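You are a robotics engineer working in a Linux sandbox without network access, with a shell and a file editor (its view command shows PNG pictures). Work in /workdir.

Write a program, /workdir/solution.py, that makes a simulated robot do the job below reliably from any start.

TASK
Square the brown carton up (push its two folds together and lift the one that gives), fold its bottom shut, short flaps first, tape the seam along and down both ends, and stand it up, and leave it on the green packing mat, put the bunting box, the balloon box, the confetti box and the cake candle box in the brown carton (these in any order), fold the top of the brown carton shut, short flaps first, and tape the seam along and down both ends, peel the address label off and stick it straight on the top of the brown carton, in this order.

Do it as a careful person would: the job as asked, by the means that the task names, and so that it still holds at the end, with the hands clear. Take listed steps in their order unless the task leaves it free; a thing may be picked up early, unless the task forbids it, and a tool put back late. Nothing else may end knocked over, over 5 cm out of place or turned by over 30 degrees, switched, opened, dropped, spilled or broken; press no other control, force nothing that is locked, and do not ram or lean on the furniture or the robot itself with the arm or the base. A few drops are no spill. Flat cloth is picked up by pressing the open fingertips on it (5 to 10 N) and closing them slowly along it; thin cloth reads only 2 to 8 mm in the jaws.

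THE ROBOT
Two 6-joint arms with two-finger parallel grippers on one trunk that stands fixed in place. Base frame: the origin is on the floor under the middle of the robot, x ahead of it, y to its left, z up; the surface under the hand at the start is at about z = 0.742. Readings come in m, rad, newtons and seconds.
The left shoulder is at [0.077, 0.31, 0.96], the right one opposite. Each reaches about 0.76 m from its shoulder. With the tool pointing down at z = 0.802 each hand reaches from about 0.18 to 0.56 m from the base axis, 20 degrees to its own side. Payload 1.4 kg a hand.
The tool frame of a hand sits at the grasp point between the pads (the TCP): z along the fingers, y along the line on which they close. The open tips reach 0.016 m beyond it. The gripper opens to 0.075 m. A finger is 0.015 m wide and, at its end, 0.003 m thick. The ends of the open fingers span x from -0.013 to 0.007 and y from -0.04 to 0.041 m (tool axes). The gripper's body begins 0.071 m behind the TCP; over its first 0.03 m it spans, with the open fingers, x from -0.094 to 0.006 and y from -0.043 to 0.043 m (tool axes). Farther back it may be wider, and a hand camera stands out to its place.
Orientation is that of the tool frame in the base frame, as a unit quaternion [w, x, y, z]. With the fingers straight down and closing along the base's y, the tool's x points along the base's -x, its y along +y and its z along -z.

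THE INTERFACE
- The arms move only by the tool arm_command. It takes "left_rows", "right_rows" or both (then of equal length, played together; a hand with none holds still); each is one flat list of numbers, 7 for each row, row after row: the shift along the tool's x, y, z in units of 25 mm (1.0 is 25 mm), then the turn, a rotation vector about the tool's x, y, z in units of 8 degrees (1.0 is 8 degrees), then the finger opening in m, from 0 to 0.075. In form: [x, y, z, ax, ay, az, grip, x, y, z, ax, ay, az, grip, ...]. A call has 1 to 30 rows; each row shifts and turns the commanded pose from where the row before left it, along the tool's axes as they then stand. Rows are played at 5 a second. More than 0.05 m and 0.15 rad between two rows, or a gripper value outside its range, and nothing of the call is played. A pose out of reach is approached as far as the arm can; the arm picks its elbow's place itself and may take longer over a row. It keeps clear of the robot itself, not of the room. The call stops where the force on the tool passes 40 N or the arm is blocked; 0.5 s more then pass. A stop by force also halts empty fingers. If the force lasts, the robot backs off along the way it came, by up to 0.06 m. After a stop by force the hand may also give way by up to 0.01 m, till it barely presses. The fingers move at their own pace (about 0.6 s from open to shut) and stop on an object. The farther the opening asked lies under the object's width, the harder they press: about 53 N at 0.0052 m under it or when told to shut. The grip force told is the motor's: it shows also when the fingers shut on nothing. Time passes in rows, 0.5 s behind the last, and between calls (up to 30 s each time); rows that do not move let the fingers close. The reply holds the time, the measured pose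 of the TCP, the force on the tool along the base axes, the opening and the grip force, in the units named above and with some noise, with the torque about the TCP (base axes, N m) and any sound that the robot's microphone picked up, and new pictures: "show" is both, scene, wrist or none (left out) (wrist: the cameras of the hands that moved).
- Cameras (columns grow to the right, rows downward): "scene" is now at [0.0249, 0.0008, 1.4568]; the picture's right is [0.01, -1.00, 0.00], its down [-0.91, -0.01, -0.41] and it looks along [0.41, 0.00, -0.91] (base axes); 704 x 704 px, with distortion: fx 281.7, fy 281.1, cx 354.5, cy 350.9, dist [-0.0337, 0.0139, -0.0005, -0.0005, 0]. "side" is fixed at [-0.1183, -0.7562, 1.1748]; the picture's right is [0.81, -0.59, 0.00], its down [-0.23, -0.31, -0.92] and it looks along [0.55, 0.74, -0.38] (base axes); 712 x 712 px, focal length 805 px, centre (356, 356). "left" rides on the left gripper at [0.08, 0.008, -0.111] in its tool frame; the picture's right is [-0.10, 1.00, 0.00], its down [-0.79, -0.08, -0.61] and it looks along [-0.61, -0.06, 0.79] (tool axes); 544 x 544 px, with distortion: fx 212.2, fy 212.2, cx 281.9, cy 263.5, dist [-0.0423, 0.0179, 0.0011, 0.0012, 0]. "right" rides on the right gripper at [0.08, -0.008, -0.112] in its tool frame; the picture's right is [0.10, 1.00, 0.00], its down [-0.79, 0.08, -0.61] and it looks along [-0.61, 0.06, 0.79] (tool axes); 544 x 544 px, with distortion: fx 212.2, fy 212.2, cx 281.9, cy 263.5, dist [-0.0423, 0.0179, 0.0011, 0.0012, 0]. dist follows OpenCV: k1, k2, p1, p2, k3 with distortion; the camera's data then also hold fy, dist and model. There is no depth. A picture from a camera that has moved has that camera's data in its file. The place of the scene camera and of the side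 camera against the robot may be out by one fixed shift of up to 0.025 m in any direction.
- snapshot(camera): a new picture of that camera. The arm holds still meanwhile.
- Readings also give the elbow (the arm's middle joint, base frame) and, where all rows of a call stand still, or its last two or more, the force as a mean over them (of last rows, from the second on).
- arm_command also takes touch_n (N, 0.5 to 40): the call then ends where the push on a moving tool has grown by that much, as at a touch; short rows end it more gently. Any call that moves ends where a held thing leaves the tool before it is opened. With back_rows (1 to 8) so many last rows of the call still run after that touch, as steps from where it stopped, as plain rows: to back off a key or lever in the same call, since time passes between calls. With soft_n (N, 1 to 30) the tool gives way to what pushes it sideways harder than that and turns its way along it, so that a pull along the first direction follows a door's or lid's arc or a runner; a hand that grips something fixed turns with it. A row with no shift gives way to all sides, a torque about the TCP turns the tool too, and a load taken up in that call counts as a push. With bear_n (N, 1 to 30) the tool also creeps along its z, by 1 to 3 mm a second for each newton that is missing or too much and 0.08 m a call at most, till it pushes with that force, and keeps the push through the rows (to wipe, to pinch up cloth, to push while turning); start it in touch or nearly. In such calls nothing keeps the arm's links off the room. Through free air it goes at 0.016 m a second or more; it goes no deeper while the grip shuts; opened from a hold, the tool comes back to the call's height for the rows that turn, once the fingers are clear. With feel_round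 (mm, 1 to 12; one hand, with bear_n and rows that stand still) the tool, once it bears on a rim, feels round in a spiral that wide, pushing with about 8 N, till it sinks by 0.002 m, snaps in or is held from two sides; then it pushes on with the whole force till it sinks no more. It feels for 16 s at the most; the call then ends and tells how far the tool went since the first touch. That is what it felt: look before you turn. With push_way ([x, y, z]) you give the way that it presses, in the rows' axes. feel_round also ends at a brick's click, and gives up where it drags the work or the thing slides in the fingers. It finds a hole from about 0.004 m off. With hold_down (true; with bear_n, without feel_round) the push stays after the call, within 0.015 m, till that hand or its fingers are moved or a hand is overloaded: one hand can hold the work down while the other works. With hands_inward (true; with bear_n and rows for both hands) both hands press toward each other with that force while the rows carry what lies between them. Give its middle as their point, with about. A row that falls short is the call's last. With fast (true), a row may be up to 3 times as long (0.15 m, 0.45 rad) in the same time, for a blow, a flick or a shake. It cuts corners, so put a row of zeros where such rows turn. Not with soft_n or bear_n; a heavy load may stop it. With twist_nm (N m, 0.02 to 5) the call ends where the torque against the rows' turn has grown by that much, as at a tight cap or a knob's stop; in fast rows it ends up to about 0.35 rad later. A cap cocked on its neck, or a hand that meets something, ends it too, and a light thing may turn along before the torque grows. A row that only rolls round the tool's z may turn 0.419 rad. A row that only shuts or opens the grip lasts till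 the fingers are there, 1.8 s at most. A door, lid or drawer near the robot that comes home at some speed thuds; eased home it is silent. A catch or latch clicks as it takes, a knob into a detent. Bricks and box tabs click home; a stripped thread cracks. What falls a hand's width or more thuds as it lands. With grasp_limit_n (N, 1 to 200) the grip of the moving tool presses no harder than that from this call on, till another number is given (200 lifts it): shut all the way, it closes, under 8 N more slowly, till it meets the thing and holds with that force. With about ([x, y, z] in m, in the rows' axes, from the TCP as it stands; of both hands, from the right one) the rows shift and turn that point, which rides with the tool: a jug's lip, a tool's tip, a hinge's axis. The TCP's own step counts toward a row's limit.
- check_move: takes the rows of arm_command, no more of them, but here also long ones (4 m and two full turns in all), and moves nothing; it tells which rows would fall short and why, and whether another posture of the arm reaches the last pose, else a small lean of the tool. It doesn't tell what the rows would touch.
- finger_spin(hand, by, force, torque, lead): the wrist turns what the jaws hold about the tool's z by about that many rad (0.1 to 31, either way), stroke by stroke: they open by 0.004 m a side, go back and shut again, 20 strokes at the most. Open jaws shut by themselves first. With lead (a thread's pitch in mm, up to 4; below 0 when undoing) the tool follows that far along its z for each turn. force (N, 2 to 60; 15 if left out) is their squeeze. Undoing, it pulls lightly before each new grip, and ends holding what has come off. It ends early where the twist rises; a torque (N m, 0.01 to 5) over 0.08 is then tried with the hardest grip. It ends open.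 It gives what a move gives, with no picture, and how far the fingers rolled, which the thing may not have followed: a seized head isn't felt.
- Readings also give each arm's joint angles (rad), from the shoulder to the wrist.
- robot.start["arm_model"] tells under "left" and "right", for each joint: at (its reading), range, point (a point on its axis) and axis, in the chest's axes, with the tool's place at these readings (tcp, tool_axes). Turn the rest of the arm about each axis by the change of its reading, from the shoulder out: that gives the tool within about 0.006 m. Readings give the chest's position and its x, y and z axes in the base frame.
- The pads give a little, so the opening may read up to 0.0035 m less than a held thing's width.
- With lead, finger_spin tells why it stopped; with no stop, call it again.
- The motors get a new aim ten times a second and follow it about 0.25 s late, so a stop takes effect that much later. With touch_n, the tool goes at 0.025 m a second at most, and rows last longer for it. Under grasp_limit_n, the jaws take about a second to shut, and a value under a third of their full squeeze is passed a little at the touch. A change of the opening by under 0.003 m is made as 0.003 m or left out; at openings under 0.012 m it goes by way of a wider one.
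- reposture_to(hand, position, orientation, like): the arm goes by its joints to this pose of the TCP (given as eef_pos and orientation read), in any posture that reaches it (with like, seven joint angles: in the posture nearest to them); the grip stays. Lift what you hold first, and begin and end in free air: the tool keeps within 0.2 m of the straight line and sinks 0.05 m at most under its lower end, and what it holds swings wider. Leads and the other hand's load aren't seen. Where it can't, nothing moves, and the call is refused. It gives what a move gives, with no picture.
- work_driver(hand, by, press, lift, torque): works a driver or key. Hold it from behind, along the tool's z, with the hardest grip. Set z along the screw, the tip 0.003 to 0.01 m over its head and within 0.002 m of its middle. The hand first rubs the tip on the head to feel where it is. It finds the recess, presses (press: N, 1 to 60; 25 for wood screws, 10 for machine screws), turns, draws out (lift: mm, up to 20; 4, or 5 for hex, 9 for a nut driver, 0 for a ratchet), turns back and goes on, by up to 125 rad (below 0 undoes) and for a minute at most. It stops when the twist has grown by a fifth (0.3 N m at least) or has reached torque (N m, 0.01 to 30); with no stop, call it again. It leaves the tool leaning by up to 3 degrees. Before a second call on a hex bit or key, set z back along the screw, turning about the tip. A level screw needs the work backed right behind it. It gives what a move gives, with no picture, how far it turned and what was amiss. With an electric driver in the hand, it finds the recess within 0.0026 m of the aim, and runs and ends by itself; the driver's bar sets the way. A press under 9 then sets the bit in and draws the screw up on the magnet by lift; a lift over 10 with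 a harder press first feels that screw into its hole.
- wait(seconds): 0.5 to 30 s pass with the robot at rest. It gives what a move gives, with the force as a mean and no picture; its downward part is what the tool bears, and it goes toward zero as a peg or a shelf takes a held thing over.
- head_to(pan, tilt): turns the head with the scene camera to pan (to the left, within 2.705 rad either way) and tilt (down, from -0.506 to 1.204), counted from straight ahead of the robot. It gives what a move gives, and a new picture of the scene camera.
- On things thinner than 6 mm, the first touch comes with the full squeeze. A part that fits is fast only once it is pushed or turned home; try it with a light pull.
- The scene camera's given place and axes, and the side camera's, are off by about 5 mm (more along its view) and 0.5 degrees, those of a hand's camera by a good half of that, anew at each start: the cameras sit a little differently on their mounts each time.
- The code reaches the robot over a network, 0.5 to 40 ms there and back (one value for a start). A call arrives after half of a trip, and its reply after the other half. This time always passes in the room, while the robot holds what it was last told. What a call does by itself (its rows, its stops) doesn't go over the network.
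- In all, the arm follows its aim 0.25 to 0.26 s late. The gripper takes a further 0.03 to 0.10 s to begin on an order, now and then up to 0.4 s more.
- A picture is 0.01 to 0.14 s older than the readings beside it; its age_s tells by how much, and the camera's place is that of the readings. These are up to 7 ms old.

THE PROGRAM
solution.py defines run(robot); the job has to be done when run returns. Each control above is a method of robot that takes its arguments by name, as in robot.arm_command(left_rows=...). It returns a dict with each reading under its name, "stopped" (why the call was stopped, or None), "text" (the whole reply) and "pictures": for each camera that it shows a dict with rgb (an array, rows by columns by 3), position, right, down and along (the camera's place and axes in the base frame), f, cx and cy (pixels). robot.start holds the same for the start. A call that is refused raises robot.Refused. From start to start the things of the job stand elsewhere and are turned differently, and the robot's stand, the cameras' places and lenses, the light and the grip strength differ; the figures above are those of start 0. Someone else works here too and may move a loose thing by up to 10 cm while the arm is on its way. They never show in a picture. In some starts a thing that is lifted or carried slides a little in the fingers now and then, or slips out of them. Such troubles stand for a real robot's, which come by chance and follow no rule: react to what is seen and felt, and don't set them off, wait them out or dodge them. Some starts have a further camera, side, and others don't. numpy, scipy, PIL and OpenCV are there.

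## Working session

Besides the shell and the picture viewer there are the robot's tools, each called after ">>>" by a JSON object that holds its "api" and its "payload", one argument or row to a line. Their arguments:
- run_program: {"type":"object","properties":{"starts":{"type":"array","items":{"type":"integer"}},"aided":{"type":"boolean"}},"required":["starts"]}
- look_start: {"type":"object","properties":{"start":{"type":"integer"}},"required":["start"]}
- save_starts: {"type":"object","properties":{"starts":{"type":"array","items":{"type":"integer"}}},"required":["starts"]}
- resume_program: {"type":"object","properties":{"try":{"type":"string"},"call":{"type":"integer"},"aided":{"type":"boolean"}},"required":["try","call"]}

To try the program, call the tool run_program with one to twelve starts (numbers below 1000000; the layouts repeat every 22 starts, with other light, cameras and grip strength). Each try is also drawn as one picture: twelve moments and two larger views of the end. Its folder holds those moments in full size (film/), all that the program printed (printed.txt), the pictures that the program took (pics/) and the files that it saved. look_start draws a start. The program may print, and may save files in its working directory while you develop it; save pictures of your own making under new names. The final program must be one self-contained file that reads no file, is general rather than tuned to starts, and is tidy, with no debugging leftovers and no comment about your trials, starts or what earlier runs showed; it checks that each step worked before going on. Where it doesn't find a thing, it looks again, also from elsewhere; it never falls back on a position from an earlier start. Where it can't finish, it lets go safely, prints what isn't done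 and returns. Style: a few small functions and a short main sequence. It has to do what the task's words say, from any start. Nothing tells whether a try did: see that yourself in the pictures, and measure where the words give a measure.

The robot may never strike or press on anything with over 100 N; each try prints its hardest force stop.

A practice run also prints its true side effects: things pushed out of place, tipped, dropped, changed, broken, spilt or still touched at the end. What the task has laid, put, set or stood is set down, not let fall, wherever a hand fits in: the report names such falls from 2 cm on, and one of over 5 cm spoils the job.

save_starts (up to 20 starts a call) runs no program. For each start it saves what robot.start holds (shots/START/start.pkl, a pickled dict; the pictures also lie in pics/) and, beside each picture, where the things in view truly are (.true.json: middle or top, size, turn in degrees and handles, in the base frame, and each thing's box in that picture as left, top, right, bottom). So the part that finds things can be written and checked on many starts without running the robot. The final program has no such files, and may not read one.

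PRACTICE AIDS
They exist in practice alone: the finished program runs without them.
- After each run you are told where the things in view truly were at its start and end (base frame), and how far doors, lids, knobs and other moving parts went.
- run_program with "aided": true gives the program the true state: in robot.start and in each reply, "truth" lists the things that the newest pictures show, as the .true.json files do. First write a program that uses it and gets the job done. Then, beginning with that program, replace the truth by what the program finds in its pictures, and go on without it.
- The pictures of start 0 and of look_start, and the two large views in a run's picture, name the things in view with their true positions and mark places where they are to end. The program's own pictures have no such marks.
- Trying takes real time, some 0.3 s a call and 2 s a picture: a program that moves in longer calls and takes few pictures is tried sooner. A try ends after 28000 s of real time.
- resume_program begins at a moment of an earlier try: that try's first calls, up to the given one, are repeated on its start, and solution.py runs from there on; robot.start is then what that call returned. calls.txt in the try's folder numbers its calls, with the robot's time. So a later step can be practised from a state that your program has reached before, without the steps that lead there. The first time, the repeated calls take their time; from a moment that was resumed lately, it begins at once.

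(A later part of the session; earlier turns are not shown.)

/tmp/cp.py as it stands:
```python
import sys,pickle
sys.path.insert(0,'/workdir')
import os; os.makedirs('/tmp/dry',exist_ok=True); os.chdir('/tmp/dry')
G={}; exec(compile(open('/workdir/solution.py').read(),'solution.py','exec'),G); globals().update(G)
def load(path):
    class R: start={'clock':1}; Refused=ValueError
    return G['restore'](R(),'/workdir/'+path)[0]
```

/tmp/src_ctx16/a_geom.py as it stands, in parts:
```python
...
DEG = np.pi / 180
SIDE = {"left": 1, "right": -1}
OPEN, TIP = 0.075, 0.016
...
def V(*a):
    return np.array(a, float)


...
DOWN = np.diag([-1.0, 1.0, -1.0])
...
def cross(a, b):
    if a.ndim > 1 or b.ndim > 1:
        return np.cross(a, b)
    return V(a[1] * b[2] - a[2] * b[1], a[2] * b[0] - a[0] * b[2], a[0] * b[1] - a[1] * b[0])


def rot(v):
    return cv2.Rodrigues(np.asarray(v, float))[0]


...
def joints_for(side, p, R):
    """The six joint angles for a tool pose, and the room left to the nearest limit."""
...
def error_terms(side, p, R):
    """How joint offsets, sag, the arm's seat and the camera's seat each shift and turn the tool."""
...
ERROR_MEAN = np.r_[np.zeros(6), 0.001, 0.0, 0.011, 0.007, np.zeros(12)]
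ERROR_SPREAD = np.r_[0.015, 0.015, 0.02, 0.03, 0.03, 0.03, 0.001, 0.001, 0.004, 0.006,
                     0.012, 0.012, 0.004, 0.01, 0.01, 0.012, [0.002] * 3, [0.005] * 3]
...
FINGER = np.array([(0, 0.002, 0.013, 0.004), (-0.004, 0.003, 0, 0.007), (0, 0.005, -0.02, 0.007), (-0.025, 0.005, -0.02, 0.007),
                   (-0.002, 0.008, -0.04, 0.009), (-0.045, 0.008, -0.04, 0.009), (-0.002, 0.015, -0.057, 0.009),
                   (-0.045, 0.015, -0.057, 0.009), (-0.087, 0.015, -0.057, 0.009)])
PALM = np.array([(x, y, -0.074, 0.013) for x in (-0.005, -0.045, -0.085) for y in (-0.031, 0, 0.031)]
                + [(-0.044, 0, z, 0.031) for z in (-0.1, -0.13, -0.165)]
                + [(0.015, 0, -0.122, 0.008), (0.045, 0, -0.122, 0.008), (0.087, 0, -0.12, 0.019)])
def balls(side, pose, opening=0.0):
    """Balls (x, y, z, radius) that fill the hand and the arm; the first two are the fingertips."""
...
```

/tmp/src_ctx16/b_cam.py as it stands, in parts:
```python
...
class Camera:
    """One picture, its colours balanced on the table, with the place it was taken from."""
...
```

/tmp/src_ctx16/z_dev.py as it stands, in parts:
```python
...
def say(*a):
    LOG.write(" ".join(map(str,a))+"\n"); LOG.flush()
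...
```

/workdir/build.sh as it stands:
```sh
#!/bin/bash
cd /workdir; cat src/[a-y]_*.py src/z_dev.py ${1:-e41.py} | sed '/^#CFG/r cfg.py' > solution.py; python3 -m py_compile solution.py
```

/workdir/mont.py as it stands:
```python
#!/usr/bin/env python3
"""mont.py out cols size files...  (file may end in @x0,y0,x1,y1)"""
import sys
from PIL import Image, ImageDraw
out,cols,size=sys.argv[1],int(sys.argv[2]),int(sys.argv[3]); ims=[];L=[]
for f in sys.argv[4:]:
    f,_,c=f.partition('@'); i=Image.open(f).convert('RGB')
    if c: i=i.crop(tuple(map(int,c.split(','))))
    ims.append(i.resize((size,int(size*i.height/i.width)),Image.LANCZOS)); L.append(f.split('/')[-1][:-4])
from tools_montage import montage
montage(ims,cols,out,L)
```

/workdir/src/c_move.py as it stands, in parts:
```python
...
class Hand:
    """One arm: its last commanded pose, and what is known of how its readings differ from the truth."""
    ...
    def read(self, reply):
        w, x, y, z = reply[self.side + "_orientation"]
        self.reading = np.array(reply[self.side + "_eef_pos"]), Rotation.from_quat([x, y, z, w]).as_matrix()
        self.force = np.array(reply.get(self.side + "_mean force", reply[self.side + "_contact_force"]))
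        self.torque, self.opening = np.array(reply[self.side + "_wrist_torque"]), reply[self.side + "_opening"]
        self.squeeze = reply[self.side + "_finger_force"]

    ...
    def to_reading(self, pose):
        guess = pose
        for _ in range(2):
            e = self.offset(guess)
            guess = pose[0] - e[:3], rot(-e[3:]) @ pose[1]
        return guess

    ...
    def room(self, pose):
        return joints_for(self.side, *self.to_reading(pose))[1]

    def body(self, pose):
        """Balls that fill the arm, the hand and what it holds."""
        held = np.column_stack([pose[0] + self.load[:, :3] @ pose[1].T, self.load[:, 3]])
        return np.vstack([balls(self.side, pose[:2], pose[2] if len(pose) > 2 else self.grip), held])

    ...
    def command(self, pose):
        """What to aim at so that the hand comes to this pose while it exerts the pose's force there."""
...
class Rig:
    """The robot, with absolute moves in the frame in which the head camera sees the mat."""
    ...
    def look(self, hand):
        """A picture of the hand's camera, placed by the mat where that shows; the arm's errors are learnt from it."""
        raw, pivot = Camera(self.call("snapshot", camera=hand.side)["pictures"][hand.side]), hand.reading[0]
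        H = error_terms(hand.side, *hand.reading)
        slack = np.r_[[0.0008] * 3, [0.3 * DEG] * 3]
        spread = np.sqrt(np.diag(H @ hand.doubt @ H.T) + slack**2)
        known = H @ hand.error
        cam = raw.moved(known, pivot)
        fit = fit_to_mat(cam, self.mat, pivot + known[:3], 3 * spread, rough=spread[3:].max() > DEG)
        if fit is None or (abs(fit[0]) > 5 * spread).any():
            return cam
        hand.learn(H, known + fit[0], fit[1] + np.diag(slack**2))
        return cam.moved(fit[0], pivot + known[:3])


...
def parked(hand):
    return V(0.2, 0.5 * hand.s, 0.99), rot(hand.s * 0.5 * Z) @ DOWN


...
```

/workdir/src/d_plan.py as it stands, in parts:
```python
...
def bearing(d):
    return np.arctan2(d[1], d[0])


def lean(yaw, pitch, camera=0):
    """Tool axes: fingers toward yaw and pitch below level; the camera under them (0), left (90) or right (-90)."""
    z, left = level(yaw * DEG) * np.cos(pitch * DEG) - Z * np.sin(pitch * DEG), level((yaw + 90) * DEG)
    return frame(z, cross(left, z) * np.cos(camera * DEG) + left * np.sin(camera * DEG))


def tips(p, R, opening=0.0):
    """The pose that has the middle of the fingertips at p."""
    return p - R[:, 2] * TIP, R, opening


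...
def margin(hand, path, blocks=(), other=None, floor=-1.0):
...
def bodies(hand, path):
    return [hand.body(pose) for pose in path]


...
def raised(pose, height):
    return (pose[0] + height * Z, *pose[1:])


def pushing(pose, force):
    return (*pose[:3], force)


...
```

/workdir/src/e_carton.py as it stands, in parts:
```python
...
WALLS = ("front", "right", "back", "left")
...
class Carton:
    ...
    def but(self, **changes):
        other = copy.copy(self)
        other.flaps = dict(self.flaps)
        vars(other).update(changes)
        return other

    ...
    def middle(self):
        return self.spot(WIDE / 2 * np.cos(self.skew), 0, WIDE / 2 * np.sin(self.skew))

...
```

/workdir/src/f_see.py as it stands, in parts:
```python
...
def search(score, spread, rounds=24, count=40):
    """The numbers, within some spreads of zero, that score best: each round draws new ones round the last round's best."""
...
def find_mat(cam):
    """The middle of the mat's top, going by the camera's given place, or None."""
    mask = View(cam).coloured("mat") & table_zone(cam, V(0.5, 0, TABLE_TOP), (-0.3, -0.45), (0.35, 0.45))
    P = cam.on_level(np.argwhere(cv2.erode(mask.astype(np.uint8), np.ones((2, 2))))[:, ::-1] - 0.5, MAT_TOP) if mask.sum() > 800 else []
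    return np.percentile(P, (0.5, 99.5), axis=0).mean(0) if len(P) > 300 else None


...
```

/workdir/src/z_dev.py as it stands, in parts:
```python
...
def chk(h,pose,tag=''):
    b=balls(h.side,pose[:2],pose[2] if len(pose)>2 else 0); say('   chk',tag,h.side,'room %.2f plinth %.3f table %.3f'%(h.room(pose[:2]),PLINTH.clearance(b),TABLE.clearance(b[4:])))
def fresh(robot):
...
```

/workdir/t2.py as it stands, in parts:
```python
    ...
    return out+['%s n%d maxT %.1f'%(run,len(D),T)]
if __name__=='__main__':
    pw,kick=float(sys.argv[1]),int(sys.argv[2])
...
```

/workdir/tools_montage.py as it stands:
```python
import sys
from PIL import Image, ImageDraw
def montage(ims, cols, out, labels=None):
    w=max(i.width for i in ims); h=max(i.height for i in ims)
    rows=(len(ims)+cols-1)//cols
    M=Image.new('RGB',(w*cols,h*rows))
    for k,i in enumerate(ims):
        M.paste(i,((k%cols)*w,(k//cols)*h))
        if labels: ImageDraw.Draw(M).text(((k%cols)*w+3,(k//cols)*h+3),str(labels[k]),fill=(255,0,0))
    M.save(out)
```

```bash
cd /workdir; cat > /tmp/cl.py <<'EOF'
exec(open('/tmp/cp.py').read())
import glob,re
def points_before_tape(run):
    L=open(run+'/log.txt').read().split('\n'); out=[]; cp=None
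    for i,l in enumerate(L):
        if l.startswith('== cp'): cp=l.split()[2]
        if l.startswith('> tape'):
            j=i+1
            while j<len(L) and not L[j].startswith('== cp'): j+=1
            seg='\n'.join(L[i:j]); m=re.search(r'(\w+) hand out of reach.*other arm',seg)
            out.append((cp,m and m[1],'leant' in seg))
    return out
class Stop(Exception): pass
def dry(rig):
    def play(tracks,**o):
        for h,t in tracks.items(): h.aim=t[-1][0]; h.grip=h.opening=t[-1][1]; h.reading=h.aim
    rig.play=play
    def move(paths,**o):
        G['_move'](rig,paths,**o)
        for h,p in paths.items(): h.reading=h.to_reading(p[-1][:2])
    rig.move=move
    def travel(h,goal,blocks=()): h.aim=h.command(goal); h.reading=h.to_reading(goal[:2]); h.grip=goal[2]
    rig.travel=travel; rig.settle=lambda poses,**k: move({h:[p] for h,p in poses.items()})
    rig.grip=lambda h,o,**k: 0.022
G['reach_for']=lambda *a:np.zeros(3); G['red_in_hand']=lambda r:np.ones(1,bool); G['gun_log']=G['tell']=lambda *a,**k:0
def names(n,hand):
    k=len(FINGER)*2
    return 'finger' if n<k else 'palm%d'%(n-k) if n<k+len(PALM) else ['w5','w4','w3','elbow','f1','f3','f5','f7','f8'][n-k-len(PALM)] if n<k+len(PALM)+9 else 'gun'
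def closest(a,b):
    D=np.linalg.norm(a[:,None,:3]-b[None,:,:3],axis=2)-a[:,None,3]-b[None,:,3]; i,j=np.unravel_index(D.argmin(),D.shape); return '%3.0f %s/%s'%(D.min()*1000,names(i,0),names(j,0))
def states(pattern):
  for run in sorted(glob.glob(pattern)):
    for cp,bad,leant in points_before_tape(run):
        try: rig=load(run[9:]+'/cp_%s.pkl'%cp)
        except Exception as e: continue
        vars(rig).setdefault('peels',0); dry(rig); c=rig.carton
        c=c.but(skew=88*DEG,flaps={**c.flaps,**{(w,c.upper):90*DEG for w in WALLS}}); rig.carton=c
        rig.left.reading=rig.left.aim=tips(c.top,lean(bearing(c.seam)/DEG-180,30))[:2]
        yield run,cp,bad,leant,rig,c
if __name__=='__main__':
  _hd=G['hold_down']
  for run,cp,bad,leant,rig,c in states('/workdir/runs/09[09]_start*'):
        def hd(rig,carton,spots,poses):
            r=_hd(rig,carton,spots,poses); L,R=rig.left,rig.right; n=len(poses)//2
            la=balls('left',L.aim); ra=[balls('right',p[:2]) for p in poses[n:]]
            z=r[0][1][:,2]
            _print(run[-11:],cp,'B' if c.upper<0 else 'T',c.middle[:2],'%.0f'%(bearing(c.seam)/DEG),'yaw %.0f pitch %.0f along %.0f'%(bearing(z)/DEG,-np.arcsin(z[2])/DEG,1000*(r[0][0]+z*TIP-c.top)@c.seam),'| true',closest(L.body(r[0]),np.vstack(bodies(R,poses[:n]))),'| aim0',closest(la,ra[0]),'aims',closest(la,np.vstack(ra)),bad or '',leant or '')
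            raise Stop
        G['hold_down']=hd
        try: G['tape'](rig,c,0.003)
        except Stop: pass
        except Failed as e: _print(run,cp,e)
EOF
sed -i "s/^exec(open('\/tmp\/cp.py').read())/MAIN=__name__=='__main__'; exec(open('\/tmp\/cp.py').read())/; s/^if __name__=='__main__':/if MAIN:/" /tmp/cl.py; python3 /tmp/cl.py 2>&1 | sort -k3,3 -s | cut -c1-200
```

```text
090_start22 16 B [ 0.467 -0.059] 106 yaw -30 pitch 45 along 0 | true  32 f7/f7 | aim0  24 f7/f7 aims  24 f7/f7  
090_start24 18 B [ 0.467 -0.057] 109 yaw -30 pitch 45 along -0 | true  28 elbow/gun | aim0  22 f7/f7 aims  22 f7/f7  
090_start25 17 B [ 0.466 -0.057] 105 yaw -45 pitch 45 along -30 | true  24 elbow/gun | aim0  20 f7/f7 aims  20 f7/f7  
090_start26 20 B [ 0.467 -0.07 ] 104 yaw -45 pitch 45 along -30 | true  21 elbow/gun | aim0  22 f7/f7 aims  20 elbow/gun  
090_start27 15 B [ 0.468 -0.06 ] 105 yaw -30 pitch 45 along -0 | true  30 f7/f7 | aim0  20 f7/f7 aims  20 f7/f7  
090_start28 17 B [ 0.466 -0.056] 105 yaw -30 pitch 45 along 0 | true  31 f7/f7 | aim0  21 f7/f7 aims  21 f7/f7  
090_start29 15 B [ 0.468 -0.056] 105 yaw -30 pitch 45 along -0 | true  30 f7/f7 | aim0  24 elbow/w5 aims  21 elbow/gun  
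090_start40 15 B [ 0.469 -0.056] 105 yaw -30 pitch 45 along -30 | true  26 elbow/gun | aim0  21 f7/f5 aims  21 f7/f5  
090_start41 23 B [ 0.476 -0.062] 109 yaw -30 pitch 35 along -0 | true  12 f8/f7 | aim0   6 f5/w5 aims   6 f5/w5 left 
090_start41 25 B [ 0.477 -0.064] 109 yaw -30 pitch 35 along -0 | true  11 f8/f7 | aim0   7 f5/w5 aims   7 f5/w5  
090_start42 15 B [ 0.467 -0.055] 106 yaw -30 pitch 45 along -0 | true  32 f7/f7 | aim0  20 f7/f7 aims  20 f7/f7  
090_start42 17 B [ 0.469 -0.056] 106 yaw -30 pitch 45 along -0 | true  32 f7/f7 | aim0  21 f7/f7 aims  21 f7/f7  
090_start43 14 B [ 0.465 -0.057] 105 yaw -45 pitch 45 along -30 | true  26 elbow/gun | aim0  24 f7/f7 aims  24 f7/f7  
090_start43 16 B [ 0.466 -0.06 ] 103 yaw -45 pitch 45 along -30 | true  30 elbow/gun | aim0  21 f7/f7 aims  21 f7/f7  
090_start43 18 B [ 0.468 -0.061] 102 yaw -30 pitch 55 along -0 | true  27 elbow/w5 | aim0  28 elbow/w5 aims  26 elbow/gun  
099_start30 15 B [ 0.466 -0.058] 109 yaw -30 pitch 35 along -0 | true  13 f8/f7 | aim0   7 f5/w5 aims   7 f5/w5 left True
099_start30 18 B [ 0.468 -0.059] 108 yaw -30 pitch 35 along 0 | true  10 f8/f7 | aim0   9 f5/w5 aims   9 f5/w5  
099_start31 15 B [ 0.469 -0.053] 105 yaw -45 pitch 45 along -30 | true  27 elbow/gun | aim0  26 f7/f7 aims  22 palm14/gun  
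099_start32 16 B [ 0.471 -0.056] 105 yaw -30 pitch 45 along -0 | true  30 f7/f7 | aim0  15 elbow/w5 aims  10 elbow/gun  
099_start33 13 B [ 0.466 -0.069] 109 yaw -30 pitch 45 along 0 | true  25 elbow/gun | aim0  10 elbow/w5 aims   0 elbow/gun left 
099_start33 17 B [ 0.467 -0.069] 108 yaw -30 pitch 35 along -30 | true  13 f7/f7 | aim0   9 elbow/w5 aims   0 elbow/gun  
099_start35 18 B [ 0.482 -0.055] 108 yaw -30 pitch 35 along -0 | true  10 f8/f7 | aim0  13 f7/f7 aims  13 f7/f7 right 
099_start35 20 B [ 0.481 -0.056] 107 yaw -30 pitch 35 along -30 | true  11 f7/f7 | aim0   9 elbow/w5 aims   5 elbow/gun  
099_start36 18 B [ 0.471 -0.057] 104 yaw -30 pitch 45 along -0 | true  30 f7/f7 | aim0  23 f7/f7 aims  21 elbow/gun  
099_start37 18 B [ 0.463 -0.06 ] 105 yaw -45 pitch 45 along -30 | true  24 elbow/gun | aim0  23 elbow/w5 aims  20 elbow/gun  
099_start45 17 B [ 0.473 -0.062] 107 yaw -45 pitch 35 along -30 | true  21 f7/f7 | aim0  10 f5/w5 aims   6 elbow/gun left 
099_start45 22 B [ 0.473 -0.063] 106 yaw -45 pitch 35 along -30 | true  20 f7/f7 | aim0   9 f5/w5 aims   5 elbow/gun  True
090_start22 31 T [ 0.461 -0.054] 106 yaw -30 pitch 55 along -0 | true  42 palm14/palm14 | aim0  40 elbow/w5 aims  37 palm14/gun  
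090_start24 36 T [ 0.463 -0.053] 105 yaw -30 pitch 55 along -0 | true  43 f7/f5 | aim0  27 f7/f5 aims  27 f7/f5  
090_start26 36 T [ 0.496 -0.025] 105 yaw -30 pitch 55 along 0 | true  48 palm14/palm14 | aim0  45 f7/f5 aims  45 f7/f5  
090_start27 30 T [ 0.461 -0.052] 105 yaw -30 pitch 55 along -0 | true  43 f7/f5 | aim0  39 elbow/w5 aims  36 elbow/gun  
090_start28 32 T [ 0.468 -0.055] 104 yaw -30 pitch 55 along 0 | true  40 f7/f5 | aim0  36 f7/f5 aims  36 f7/f5  
090_start29 32 T [ 0.463 -0.045] 104 yaw -30 pitch 55 along -0 | true  41 f7/f5 | aim0  37 palm14/palm14 aims  32 palm14/gun  
090_start40 31 T [ 0.467 -0.052] 105 yaw -30 pitch 55 along 0 | true  42 f7/f5 | aim0  34 f7/f5 aims  34 f7/f5  
090_start41 41 T [ 0.466 -0.054] 105 yaw -30 pitch 55 along -0 | true  42 f7/f5 | aim0  32 elbow/w5 aims  31 elbow/gun  
090_start42 32 T [ 0.46  -0.053] 106 yaw -30 pitch 55 along 0 | true  43 palm14/palm14 | aim0  38 f7/f5 aims  35 palm14/gun  
090_start43 33 T [ 0.466 -0.058] 104 yaw -30 pitch 55 along -0 | true  39 f7/f5 | aim0  28 f7/f5 aims  28 f7/f5  
099_start30 33 T [ 0.487 -0.043] 105 yaw -30 pitch 45 along -0 | true  28 f7/f5 | aim0  34 f7/f5 aims  34 f7/f5  
099_start31 31 T [ 0.494 -0.054] 105 yaw -30 pitch 55 along -0 | true  50 palm14/palm14 | aim0  38 f7/f5 aims  38 f7/f5  
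099_start32 32 T [ 0.486 -0.051] 104 yaw -30 pitch 45 along 0 | true  25 f7/f5 | aim0  36 f7/f5 aims  34 palm14/gun  
099_start33 32 T [ 0.475 -0.045] 105 yaw -30 pitch 45 along 0 | true  26 f7/f5 | aim0  25 f7/f5 aims  25 f7/f5  
099_start35 38 T [ 0.473 -0.002] 103 yaw -30 pitch 55 along -0 | true  43 f7/f5 | aim0  42 elbow/w5 aims  41 palm14/gun  
099_start35 39 T [ 0.472 -0.002] 103 yaw -30 pitch 55 along 0 | true  42 f7/f5 | aim0  43 elbow/w5 aims  43 palm14/gun  
099_start36 34 T [ 0.468 -0.048] 105 yaw -30 pitch 55 along -0 | true  44 palm14/palm14 | aim0  33 elbow/w5 aims  31 palm14/gun  
099_start37 33 T [ 0.456 -0.047] 105 yaw -30 pitch 55 along 0 | true  42 f7/f5 | aim0  31 f7/f5 aims  31 f7/f5  
099_start45 37 T [ 0.46  -0.052] 105 yaw -30 pitch 55 along 0 | true  42 f7/f5 | aim0  27 elbow/w5 aims  26 elbow/gun  
```

```bash
cd /workdir; cat > /tmp/cl2.py <<'EOF'
src=open('/tmp/cl.py').read(); exec(src[:src.index('if MAIN:')])
res={}; cases=[]
for run,cp,bad,leant,rig,c in states('/workdir/runs/09[09]_start*'):
    if c.upper>0: continue
    def hd(rig,carton,spots,poses):
        L,R=rig.left,rig.right; other=np.vstack(bodies(R,poses)); s=c.seam; away=cross(s,Z); cases.append('%.0f'%(bearing(s)/DEG))
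        for key in product((0.03,0,-0.03,-0.06),(-0.062,-0.055,-0.03),(30,35,40,45,50,55),(0,-15,-30,-45,-60)):
            along,across,pitch,yaw=key
            press=tips(c.top+along*s+across*away+0.003*Z,lean(yaw,pitch))
            res.setdefault(key,[]).append(margin(L,[raised(press,0.04),press,pushing(press,-18*Z)],(),[other]))
        raise Stop
    G['hold_down']=hd
    try: G['tape'](rig,c,0.003)
    except Stop: pass
_print(cases)
for k,v in sorted(res.items(),key=lambda kv:-np.mean(np.clip(kv[1],-0.0,0.03)))[:22]: _print(k,' '.join('%3d'%max(-9,x*1000) for x in v))
_print('best',' '.join('%3d'%(x*1000) for x in np.max(list(res.values()),0)))
pickle.dump(res,open('/tmp/res.pkl','wb'))
EOF
python3 /tmp/cl2.py 2>&1 | cut -c1-220
```

```text
['106', '109', '105', '104', '105', '105', '105', '105', '109', '109', '106', '106', '105', '103', '102', '109', '108', '105', '105', '109', '108', '108', '107', '104', '105', '107', '106']
(0.03, -0.062, 50, -30)  30  21  19  24  24  21  20  23  18  18  27  28  21  22  23  15  17  22  23  16  16  15  16  27  29  19  19
(0.03, -0.062, 50, -15)  33  29  16  19  29  31  28  27  10  11  31  31  26  23  21   7   9  26  17   7   7   9  11  28  24  12  12
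(0.03, -0.055, 50, -30)  24  15  19  27  26  22  15  26  15  15  24  24  22  23  24  12  14  24  19  13  13  11  13  25  27  16  15
(0.03, -0.055, 50, -15)  31  27  21  23  31  34  24  31   7   8  33  31  29  27  24   5   7  30  14   4   4   6   8  25  28   9   8
(0.03, -0.03, 45, -15)  28  30  22  22  29  25   8  30   9   9  29  28  27  24  22   5   6  28  13   7   7   6   8  23  27  10   9
(0.03, -0.055, 45, -15)  24  21   7  12  19  21  24  20  19  20  20  21  14  13  11  16  18  17  24  16  16  17  19  22  17  21  20
(0.03, -0.062, 45, -15)  21  17   2   8  15  17  19  16  22  22  18  18  11   9   7  18  20  11  19  19  19  20  21  19  12  23  23
(0, -0.055, 45, -30)  29  26  16  16  24  25  25  24   7   8  25  25  19  17  15   4   7  22  15   5   5   6   8  25  20   9   9
(0.03, -0.055, 45, -30)  24  14   6  13  20  18  15  20  15  16  23  23  16  13  11  13  15  16  19  11  11  11  12  25  16  17  16
(0.03, -0.062, 55, -30)  27  21  18  32  27  24  20  27   3   3  30  27  22  23  23   1   3  25   9   1   1   1   3  20  32   5   4
(0, -0.062, 45, -30)  26  23  10  13  21  22  25  21  10  11  21  22  16  15  13   7   9  19  18   8   8   9  11  24  17  13  12
(0.03, -0.062, 45, -30)  22  19   1   8  15  16  21  16  18  18  18  19  11   9   6  19  20  12  21  12  12  17  17  21  12  18  17
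(0.03, -0.062, 55, -15)  22  16  29  26  21  30  16  31  -2  -2  25  22  31  34  32  -4  -2  33   4  -6  -6  -3  -1  15  29   0  -1
(0, -0.062, 50, -30)  23  17  22  24  23  31  17  32  -1  -1  26  24  29  27  24  -4  -1  30   6  -5  -5  -2   0  17  29   0   0
(0, -0.03, 40, -30)  27  23  13  14  21  23  12  22   8   8  24  25  19  16  13   5   5  19  12   6   6   5   6  22  19   9   8
(0.03, -0.055, 55, -30)  24  16  20  28  23  26  17  26   0   0  24  24  25  25  26  -1   0  26   5  -1  -2  -1   0  16  27   1   1
(0, -0.055, 50, -30)  20  14  26  25  20  28  14  29  -4  -4  23  21  30  30  28  -6  -4  31   2  -8  -8  -5  -4  14  28  -2  -2
(0, -0.03, 45, -30)  20  18  26  26  19  26  13  28  -3  -3  23  20  30  29  26  -4  -3  32   2  -5  -5  -5  -3  13  28  -1  -2
(0.03, -0.03, 50, -15)  20  17  28  24  19  24  12  28  -3  -3  22  20  29  32  34  -4  -3  30   1  -5  -6  -4  -3  12  27  -2  -2
(0.03, -0.055, 55, -15)  19  13  27  23  18  27  12  27  -5  -5  22  19  28  32  36  -7  -5  30   1  -9  -9  -6  -5  12  26  -3  -4
(0.03, -0.03, 40, -15)  22  19   4   9  16  18   8  16  16  16  18  18  11   9   7   7   9  13  22  11  11   6   7  21  13  12  12
(0.03, -0.03, 45, 0)  19  13  19  22  18  27  13  27  -4  -4  22  20  28  25  22  -6  -5  28   1  -9  -9  -5  -3  13  25  -3  -3
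best  33  30  29  32  31  34  28  32  22  22  33  31  31  34  36  19  20  33  24  19  19  20  21  28  32  23  23
```

```bash
cd /workdir; ./mont.py m.png 3 420 runs/099_start38/pics/0{18,20,22,25,27}_right.png runs/099_start38/pics/002_scene.png 2>&1 | tail -1
```

```text
(no output)
```

View /workdir/m.png

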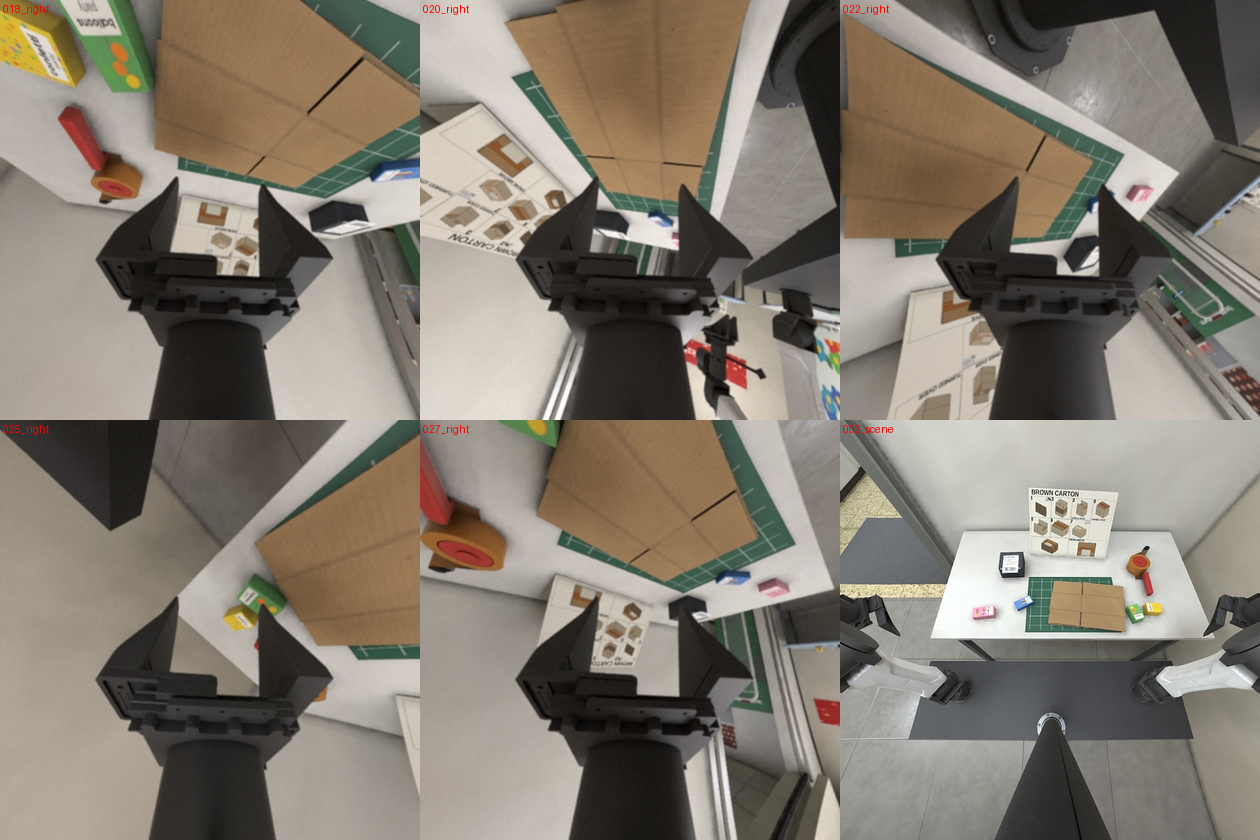

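```bash
cd /workdir; cat runs/099_start38/pics/018_right.json; echo; cat > /tmp/cal.py <<'EOF'
exec(open('/tmp/cp.py').read())
import glob,json
from PIL import Image
def shot(f):
    d=json.load(open(f[:-4]+'.json')); d['rgb']=np.array(Image.open(f).convert('RGB')); 
    return d
CAMAX={'left':(V(0.08,0.008,-0.111),np.column_stack([V(-0.10,1.0,0),V(-0.79,-0.08,-0.61),V(-0.61,-0.06,0.79)])),'right':(V(0.08,-0.008,-0.112),np.column_stack([V(0.10,1.0,0),V(-0.79,0.08,-0.61),V(-0.61,0.06,0.79)]))}
def replay(run,verbose=True):
    P=sorted(glob.glob(run+'/pics/*.png')); sc=[p for p in P if 'scene' in p]; mat=find_mat(Camera(shot(sc[1]))); out={}
    last=int(sc[2].split('/')[-1][:3]) if len(sc)>2 else 999
    for side in SIDE:
        h=Hand.__new__(Hand); h.side=side; h.s=SIDE[side]; h.error,h.doubt=ERROR_MEAN.copy(),np.diag(ERROR_SPREAD**2)
        for f in [p for p in P if p.endswith(side+'.png') and 0<int(p.split('/')[-1][:3])<last]:
            s=shot(f); raw=Camera(s); R=raw.R@Rotation.from_matrix(CAMAX[side][1]).as_matrix().T; h.reading=(raw.p-R@CAMAX[side][0],R)
            rig=Rig.__new__(Rig); rig.mat=mat; rig.call=lambda *a,**k:{'pictures':{side:s}}
            fits=[]; _f=G['fit_to_mat']
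            def ff(*a,**k): r=_f(*a,**k); fits.append(r); return r
            G['fit_to_mat']=ff; e0=h.error.copy(); H=error_terms(side,*h.reading); S=H@h.doubt@H.T; rig.look(h); G['fit_to_mat']=_f
            r=fits[-1]
            if verbose: _print(f[-13:],'none' if r is None else 'x %s sd %s chi %.1f'%((r[0]*np.r_[[1000]*3,[1/DEG]*3]).round(1),(np.sqrt(np.diag(r[1]))*np.r_[[1000]*3,[1/DEG]*3]).round(1),r[0]@np.linalg.solve(S+r[1]+np.diag(np.r_[[0.0008]*3,[0.3*DEG]*3]**2),r[0])),'total %.1f'%(((h.error-ERROR_MEAN)/ERROR_SPREAD)**2).sum(),'room %.2f'%h.room(parked(h)), 'true room %.2f'%joints_for(side,*parked(h))[1])
        out[side]=h
    return out
EOF
python3 - <<'EOF'
exec(open('/tmp/cal.py').read())
replay('/workdir/runs/099_start38'); _print(); replay('/workdir/runs/099_start30')
h=H=None
_print(joints_for('right',V(0.2,-0.5,0.99),rot(-0.5*Z)@DOWN))
EOF
```

```text
{"position": [0.3046, -0.2932, 0.9778], "right": [-0.2609, 0.9645, -0.0419], "down": [0.4273, 0.1543, 0.8908], "along": [0.8656, 0.2145, -0.4523], "f": 212.2, "cx": 281.9, "cy": 263.5, "fy": 212.2, "dist": [-0.0423, 0.0179, 0.0011, 0.0012, 0], "model": "radial", "age_s": 0.023}
/004_left.png x [-1.9  3.3  3.5 -1.8 -1.8  1.5] sd [0.3 0.3 0.3 0.1 0.1 0.1] chi 2.9 total 2.8 room 0.14 true room 0.18
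/007_left.png x [ 3.2  6.5 -2.1  0.2  0.1  0.1] sd [0.2 0.2 0.3 0.1 0.1 0. ] chi 9.6 total 9.8 room 0.15 true room 0.18
/009_left.png x [-0.7  1.3 -2.4  0.6  0.   0.1] sd [0.2 0.2 0.5 0.1 0.1 0. ] chi 2.2 total 10.6 room 0.15 true room 0.18
/011_left.png x [ 1.3 -0.2  0.4 -0.2  0.3  0.4] sd [0.3 0.3 0.3 0.1 0.1 0.1] chi 2.3 total 12.5 room 0.15 true room 0.18
/014_left.png x [ 0.4  0.2 -0.6 -0.  -0.1 -0.1] sd [0.3 0.3 0.3 0.1 0.1 0. ] chi 0.7 total 12.6 room 0.15 true room 0.18
018_right.png x [ 4.6  7.1  9.8 -0.5 -3.  -0.5] sd [1.1 0.8 0.6 0.1 0.2 0.1] chi 2.5 total 2.4 room 0.15 true room 0.18
020_right.png x [ 0.1 -1.2 -0.   0.  -0.   0. ] sd [0.7 0.5 0.8 0.1 0.2 0.1] chi 0.2 total 2.5 room 0.15 true room 0.18
022_right.png x [ 3.1 -3.  -1.5 -0.2 -0.1 -0.1] sd [0.4 0.6 0.5 0.1 0.1 0.1] chi 6.0 total 5.1 room 0.14 true room 0.18
025_right.png none total 5.1 room 0.14 true room 0.18
027_right.png x [ 0.1  0.4 -0.8  0.1 -0.  -0. ] sd [0.5 0.5 0.6 0.1 0.1 0.1] chi 0.5 total 5.3 room 0.14 true room 0.18

/004_left.png x [ 13.1 -14.    8.2   1.5  -3.5  -3.1] sd [0.4 0.3 0.4 0.1 0.1 0.1] chi 6.0 total 5.9 room 0.14 true room 0.18
/007_left.png x [ 0.9  1.3 -0.   0.1 -0.3  0.4] sd [0.3 0.3 0.4 0.1 0.1 0. ] chi 1.6 total 6.4 room 0.14 true room 0.18
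/009_left.png x [ 1.8 -0.4 -0.9 -0.2 -0.2 -0.3] sd [0.2 0.3 0.5 0.1 0.1 0.1] chi 2.1 total 7.3 room 0.13 true room 0.18
/012_left.png x [-1.3  1.4  0.5 -0.   1.   0.6] sd [0.4 1.6 1.5 0.3 0.2 0.1] chi 3.6 total 8.1 room 0.14 true room 0.18
/014_left.png x [-0.6 -2.7 -0.9 -0.1 -0.1 -0.1] sd [0.4 0.5 0.8 0.1 0.2 0.1] chi 3.7 total 9.0 room 0.13 true room 0.18
/017_left.png x [ 0.3  1.1 -0.1  0.  -0.2  0. ] sd [0.3 0.3 0.3 0.1 0.1 0.1] chi 1.6 total 9.1 room 0.13 true room 0.18
021_right.png x [ 12.4 -15.5   1.3   0.5   1.1  -3.6] sd [0.6 0.3 0.8 0.1 0.1 0.1] chi 5.1 total 5.0 room 0.20 true room 0.18
023_right.png x [ 0.8 -3.2 -1.1  0.1  0.7 -0.2] sd [0.4 0.5 0.6 0.1 0.1 0.1] chi 3.8 total 7.2 room 0.21 true room 0.18
025_right.png x [-2.3 -1.1 -1.7 -1.1 -0.   0.2] sd [0.2 0.5 0.4 0.1 0.1 0.1] chi 5.4 total 9.6 room 0.21 true room 0.18
028_right.png x [ 1.  -1.8  4.6 -1.2 -0.1 -0.3] sd [1.5 3.  2.6 0.3 0.2 0.2] chi 8.9 total 14.0 room 0.22 true room 0.18
031_right.png x [ 1.4  1.8 -0.  -0.2  0.1  0.1] sd [0.5 0.2 0.4 0.1 0.1 0.1] chi 2.5 total 14.8 room 0.22 true room 0.18
033_right.png x [ 0.3 -1.3 -0.5  0.3 -0.1 -0.1] sd [0.5 0.4 0.4 0.1 0.1 0.1] chi 2.4 total 15.5 room 0.21 true room 0.18
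(array([-0.891,  0.046,  1.74 ,  1.356,  1.571, -0.391]), np.float64(0.17969738311063743))
```

```bash
cd /workdir; timeout 550 python3 - <<'EOF'
src=open('/tmp/cal.py').read().replace("for side in SIDE:","for side in ['right']:").replace("mat=find_mat(Camera(shot(sc[1])));","mat=MAT0+rng.normal(0,0.0002,3)*(1,1,0);").replace("raw=Camera(s);","s['position']=np.array(s['position'])+rng.normal(0,0.00005,3); raw=Camera(s);")
exec(src)
MAT0=find_mat(Camera(shot('/workdir/runs/099_start38/pics/002_scene.png'))); _print(MAT0)
bad=0
for k in range(40):
    rng=np.random.default_rng(k); h=replay('/workdir/runs/099_start38',False)['right']; t=(((h.error-ERROR_MEAN)/ERROR_SPREAD)**2).sum(); _print('%.0f'%t,end=' ')
    if t>30 and bad<2: bad+=1; _print(); rng=np.random.default_rng(k); replay('/workdir/runs/099_start38')
EOF
```

```text
[ 0.49  -0.093  0.742]
6 6 5 5 6 5 5 5 5 5 5 6 5 5 6 4 5 5 5 5 5 5 5 5 5 5 5 5 5 5 5 5 5 5 6 5 5 5 5 5 
```

```bash
cd /workdir; cat > cfg.py <<'EOF'
UNTIL=0
_ft=fit_to_mat
def fit_to_mat(*a,**k):
    r=_ft(*a,**k); say('fit',r and ((r[0]*np.r_[[1000]*3,[1/DEG]*3]).round(1),(np.sqrt(np.diag(r[1]))*np.r_[[1000]*3,[1/DEG]*3]).round(1),np.linalg.eigvalsh(r[1]).min())); return r
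_look=Rig.look
def look(rig,h):
    r=_look(rig,h); say(h.side,((h.error-ERROR_MEAN)/ERROR_SPREAD).round(1),h.room(parked(h)),joints_for(h.side,*h.to_reading(parked(h)))[0]); return r
Rig.look=look
EOF
./build.sh
```

```text
(no output)
```

>>> {"api": "run_program", "payload": {
  "starts": [38],
  "aided": true
}}

```text
start 38: the program ran to its end; ended at 42 s after 27 calls; force stops 0; side effects: none; picture: runs/100_start38/film.png
truly, at the start (base frame, m): brown carton middle [0.479, -0.101, 0.744], turned -97.0 degrees; green packing mat top [0.485, -0.1, 0.742], turned -90.0 degrees; bunting box middle [0.418, 0.316, 0.755], turned 7.0 degrees; brown carton inside top [0.435, -0.095, 0.82], turned -97.0 degrees; balloon box middle [0.412, -0.391, 0.758], turned -73.0 degrees; confetti box middle [0.437, -0.481, 0.757], turned 177.0 degrees; cake candle box middle [0.473, 0.133, 0.753], turned 28.0 degrees; address label middle [0.664, 0.203, 0.816], turned -88.0 degrees; brown carton back bottom flap middle [0.373, -0.239, 0.753], turned to 0.0 degrees (shut 90.0, open 0.0); brown carton right bottom flap middle [0.373, -0.269, 0.746], turned to -0.0 degrees (shut 90.0, open 0.0); brown carton back wall middle [0.461, -0.25, 0.753], turned to 178.0 degrees (shut 90.0, open 0.0); brown carton front bottom flap middle [0.391, -0.09, 0.744], turned to 0.0 degrees (shut 90.0, open 0.0); brown carton left bottom flap middle [0.399, -0.06, 0.75], turned to 0.0 degrees (shut 90.0, open 0.0); brown carton left wall middle [0.483, -0.071, 0.75], turned to 2.0 degrees (shut 90.0, open 0.0); brown carton back top flap middle [0.549, -0.261, 0.753], turned to 0.0 degrees (shut 90.0, open 0.0); brown carton front top flap middle [0.567, -0.112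, 0.744], turned to 0.0 degrees (shut 90.0, open 0.0)
truly, at the end (base frame, m): brown carton middle [0.479, -0.101, 0.744], turned -97.0 degrees; green packing mat top [0.485, -0.1, 0.742], turned -90.0 degrees; bunting box middle [0.418, 0.316, 0.755], turned 7.0 degrees; brown carton inside top [0.435, -0.095, 0.82], turned -97.0 degrees; balloon box middle [0.412, -0.391, 0.758], turned -73.0 degrees; confetti box middle [0.437, -0.481, 0.757], turned 177.0 degrees; cake candle box middle [0.473, 0.133, 0.753], turned 28.0 degrees; address label middle [0.664, 0.203, 0.816], turned -88.0 degrees; brown carton right bottom flap middle [0.373, -0.269, 0.746], turned to -0.0 degrees (shut 90.0, open 0.0); brown carton back bottom flap middle [0.373, -0.239, 0.753], turned to 0.0 degrees (shut 90.0, open 0.0); brown carton right wall middle [0.457, -0.28, 0.746], turned to 2.0 degrees (shut 90.0, open 0.0); brown carton back wall middle [0.461, -0.25, 0.753], turned to 178.0 degrees (shut 90.0, open 0.0)
truly, parts that move: brown carton back bottom flap turns from 90 (shut) to 0 (open) degrees: 0 at the start, 0 to 0 on the way, 0 at the end; brown carton right bottom flap turns from 90 (shut) to 0 (open) degrees: -0 at the start, -0 to -0 on the way, -0 at the end; brown carton back wall turns from 90 (shut) to 0 (open) degrees: 178 at the start, 178 to 178 on the way, 178 at the end; brown carton front bottom flap turns from 90 (shut) to 0 (open) degrees: 0 at the start, 0 to 0 on the way, 0 at the end; brown carton left bottom flap turns from 90 (shut) to 0 (open) degrees: 0 at the start, 0 to 0 on the way, 0 at the end; brown carton left wall turns from 90 (shut) to 0 (open) degrees: 2 at the start, 2 to 2 on the way, 2 at the end; brown carton back top flap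 turns from 90 (shut) to 0 (open) degrees: 0 at the start, 0 to 0 on the way, 0 at the end; brown carton front top flap turns from 90 (shut) to 0 (open) degrees: 0 at the start, 0 to 0 on the way, 0 at the end
DONE
```

```bash
cd /workdir; cut -c1-250 runs/100_start38/log.txt
```

```text
fit (array([-1.7,  3.7,  3.3, -1.9, -1.8,  1.6]), array([0.3, 0.3, 0.3, 0.1, 0.1, 0.1]), np.float64(6.3578563422823944e-09))
left [ 0.3 -0.3 -0.1 -1.   0.  -0.7 -0.1 -0.  -0.1 -0.  -0.8  0.5 -0.4 -0.1 -0.1  0.2  0.2  0.1  0.1  0.1 -0.2 -0.1] 0.1433496373306271 [0.844 0.049 1.731 1.393 1.572 0.372]
fit (array([ 3.1,  6.6, -2. ,  0.2,  0.2,  0.1]), array([0.2, 0.2, 0.3, 0.1, 0.1, 0. ]), np.float64(3.992764345763066e-09))
left [ 0.5 -0.5  0.2 -0.9 -0.3 -0.8 -0.2  0.  -0.   0.  -0.3  0.5 -0.4  0.4 -0.9  0.4  2.3 -0.7 -0.3  0.4  0.1  0.1] 0.14555701381568764 [0.855 0.048 1.74  1.39  1.583 0.39 ]
fit (array([-0.6,  1.2, -2.4,  0.6,  0. ,  0.1]), array([0.2, 0.2, 0.5, 0.1, 0.1, 0. ]), np.float64(4.3627003264993765e-09))
left [ 0.1 -0.4  0.1 -1.  -0.2 -1.   0.3 -0.  -0.1  0.3 -0.2  0.7 -0.3  0.7 -1.1  0.1  2.3 -0.2 -0.7  0.2 -0.1 -0.1] 0.14702608439331688 [0.861 0.038 1.754 1.389 1.581 0.395]
fit (array([ 0.9, -0.6,  0.5, -0.2,  0.3,  0.4]), array([0.3, 0.3, 0.3, 0.1, 0.1, 0.1]), np.float64(4.767474903375295e-09))
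left [ 0.1 -0.3  0.3 -1.  -0.3 -1.1  0.3  0.  -0.   0.1 -0.1  0.7 -0.2  0.8 -1.4  0.1  2.4 -0.1 -0.8  0.1 -0.5 -0.2] 0.14784983482038738 [0.863 0.038 1.753 1.388 1.586 0.4  ]
fit (array([ 0.2, -0.3, -0.3,  0. , -0.1, -0.1]), array([0.3, 0.3, 0.3, 0.1, 0.1, 0. ]), np.float64(4.291493984296899e-09))
left [ 0.1 -0.3  0.3 -1.  -0.4 -1.1  0.3  0.  -0.2  0.1 -0.1  0.7 -0.1  0.8 -1.4  0.1  2.4 -0.1 -0.8  0.1 -0.5 -0.2] 0.14801753585278932 [0.864 0.039 1.754 1.388 1.586 0.4  ]
fit (array([ 5.3,  6.9, 10.5, -0.5, -3.1, -0.5]), array([1.1, 0.8, 0.7, 0.1, 0.2, 0.1]), np.float64(8.578338759017215e-09))
right [ 0.1 -0.6 -0.6 -0.8 -0.5  0.1 -0.2 -0.1 -0.1  0.  -0.4  0.6  0.1 -0.1 -0.4  0.1  0.   0.1 -0.1  0.1 -0.2 -0. ] 0.15289343275911582 [-0.894  0.086  1.718  1.383  1.583 -0.396]
fit (array([-0.5, -2.2,  0.1,  0. ,  0. , -0.2]), array([0.4, 0.4, 0.5, 0.1, 0.1, 0.1]), np.float64(7.936163185043052e-09))
right [ 0.2 -0.7 -0.4 -0.9 -0.5  0.3 -0.2 -0.1 -0.1  0.  -0.3  0.4  0.2 -0.1 -0.5  0.2  0.4  0.5 -0.2  0.1 -0.1 -0.1] 0.15364908434466407 [-0.897  0.078  1.727  1.382  1.584 -0.401]
fit (array([ 1.7, -2. , -2.3, -0.2,  0.1, -0. ]), array([0.2, 0.5, 0.5, 0.1, 0.1, 0.1]), np.float64(6.615923344656745e-09))
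right [ 0.3 -0.4 -0.3 -1.1 -0.4  0.4  0.2 -0.1  0.1  0.2 -0.3  0.4  0.1 -0.6 -0.6  0.2 -0.1  0.1 -1.1  0.1 -0.3  0. ] 0.1449770191209394 [-0.898  0.075  1.724  1.391  1.583 -0.402]
fit None
right [ 0.3 -0.4 -0.3 -1.1 -0.4  0.4  0.2 -0.1  0.1  0.2 -0.3  0.4  0.1 -0.6 -0.6  0.2 -0.1  0.1 -1.1  0.1 -0.3  0. ] 0.1449770191209394 [-0.898  0.075  1.724  1.391  1.583 -0.402]
fit (array([1.2, 1.4, 0.2, 0.3, 0.3, 0.4]), array([0.9, 0.8, 1.3, 0.2, 0.2, 0.1]), np.float64(1.3383663422587779e-08))
right [ 0.3 -0.5  0.1 -1.2 -0.6  0.3  0.3 -0.   0.1  0.1 -0.1  0.4  0.2 -0.1 -1.   0.3 -0.1 -0.2 -1.2  0.1 -0.7  0.1] 0.14523403109290411 [-0.902  0.073  1.719  1.391  1.582 -0.403]
fit (array([ 0.3, -0.7, -0.2,  0. , -0. , -0.1]), array([0.5, 0.6, 0.5, 0.1, 0.1, 0.1]), np.float64(5.630180901297916e-09))
right [ 0.3 -0.5  0.1 -1.2 -0.6  0.3  0.2 -0.   0.1  0.1 -0.1  0.4  0.2  0.  -0.9  0.3 -0.1 -0.3 -1.2  0.1 -0.7  0.1] 0.14527031713396799 [-0.902  0.072  1.719  1.391  1.582 -0.403]
fit (array([-0.5,  0.6, 12.3, -0.1,  0.4, -0.1]), array([2.3, 3.3, 3.8, 0.2, 0.3, 0.1]), np.float64(1.4314540207990644e-08))
frame off [0.006 0.    0.   ] side True
DONE
```

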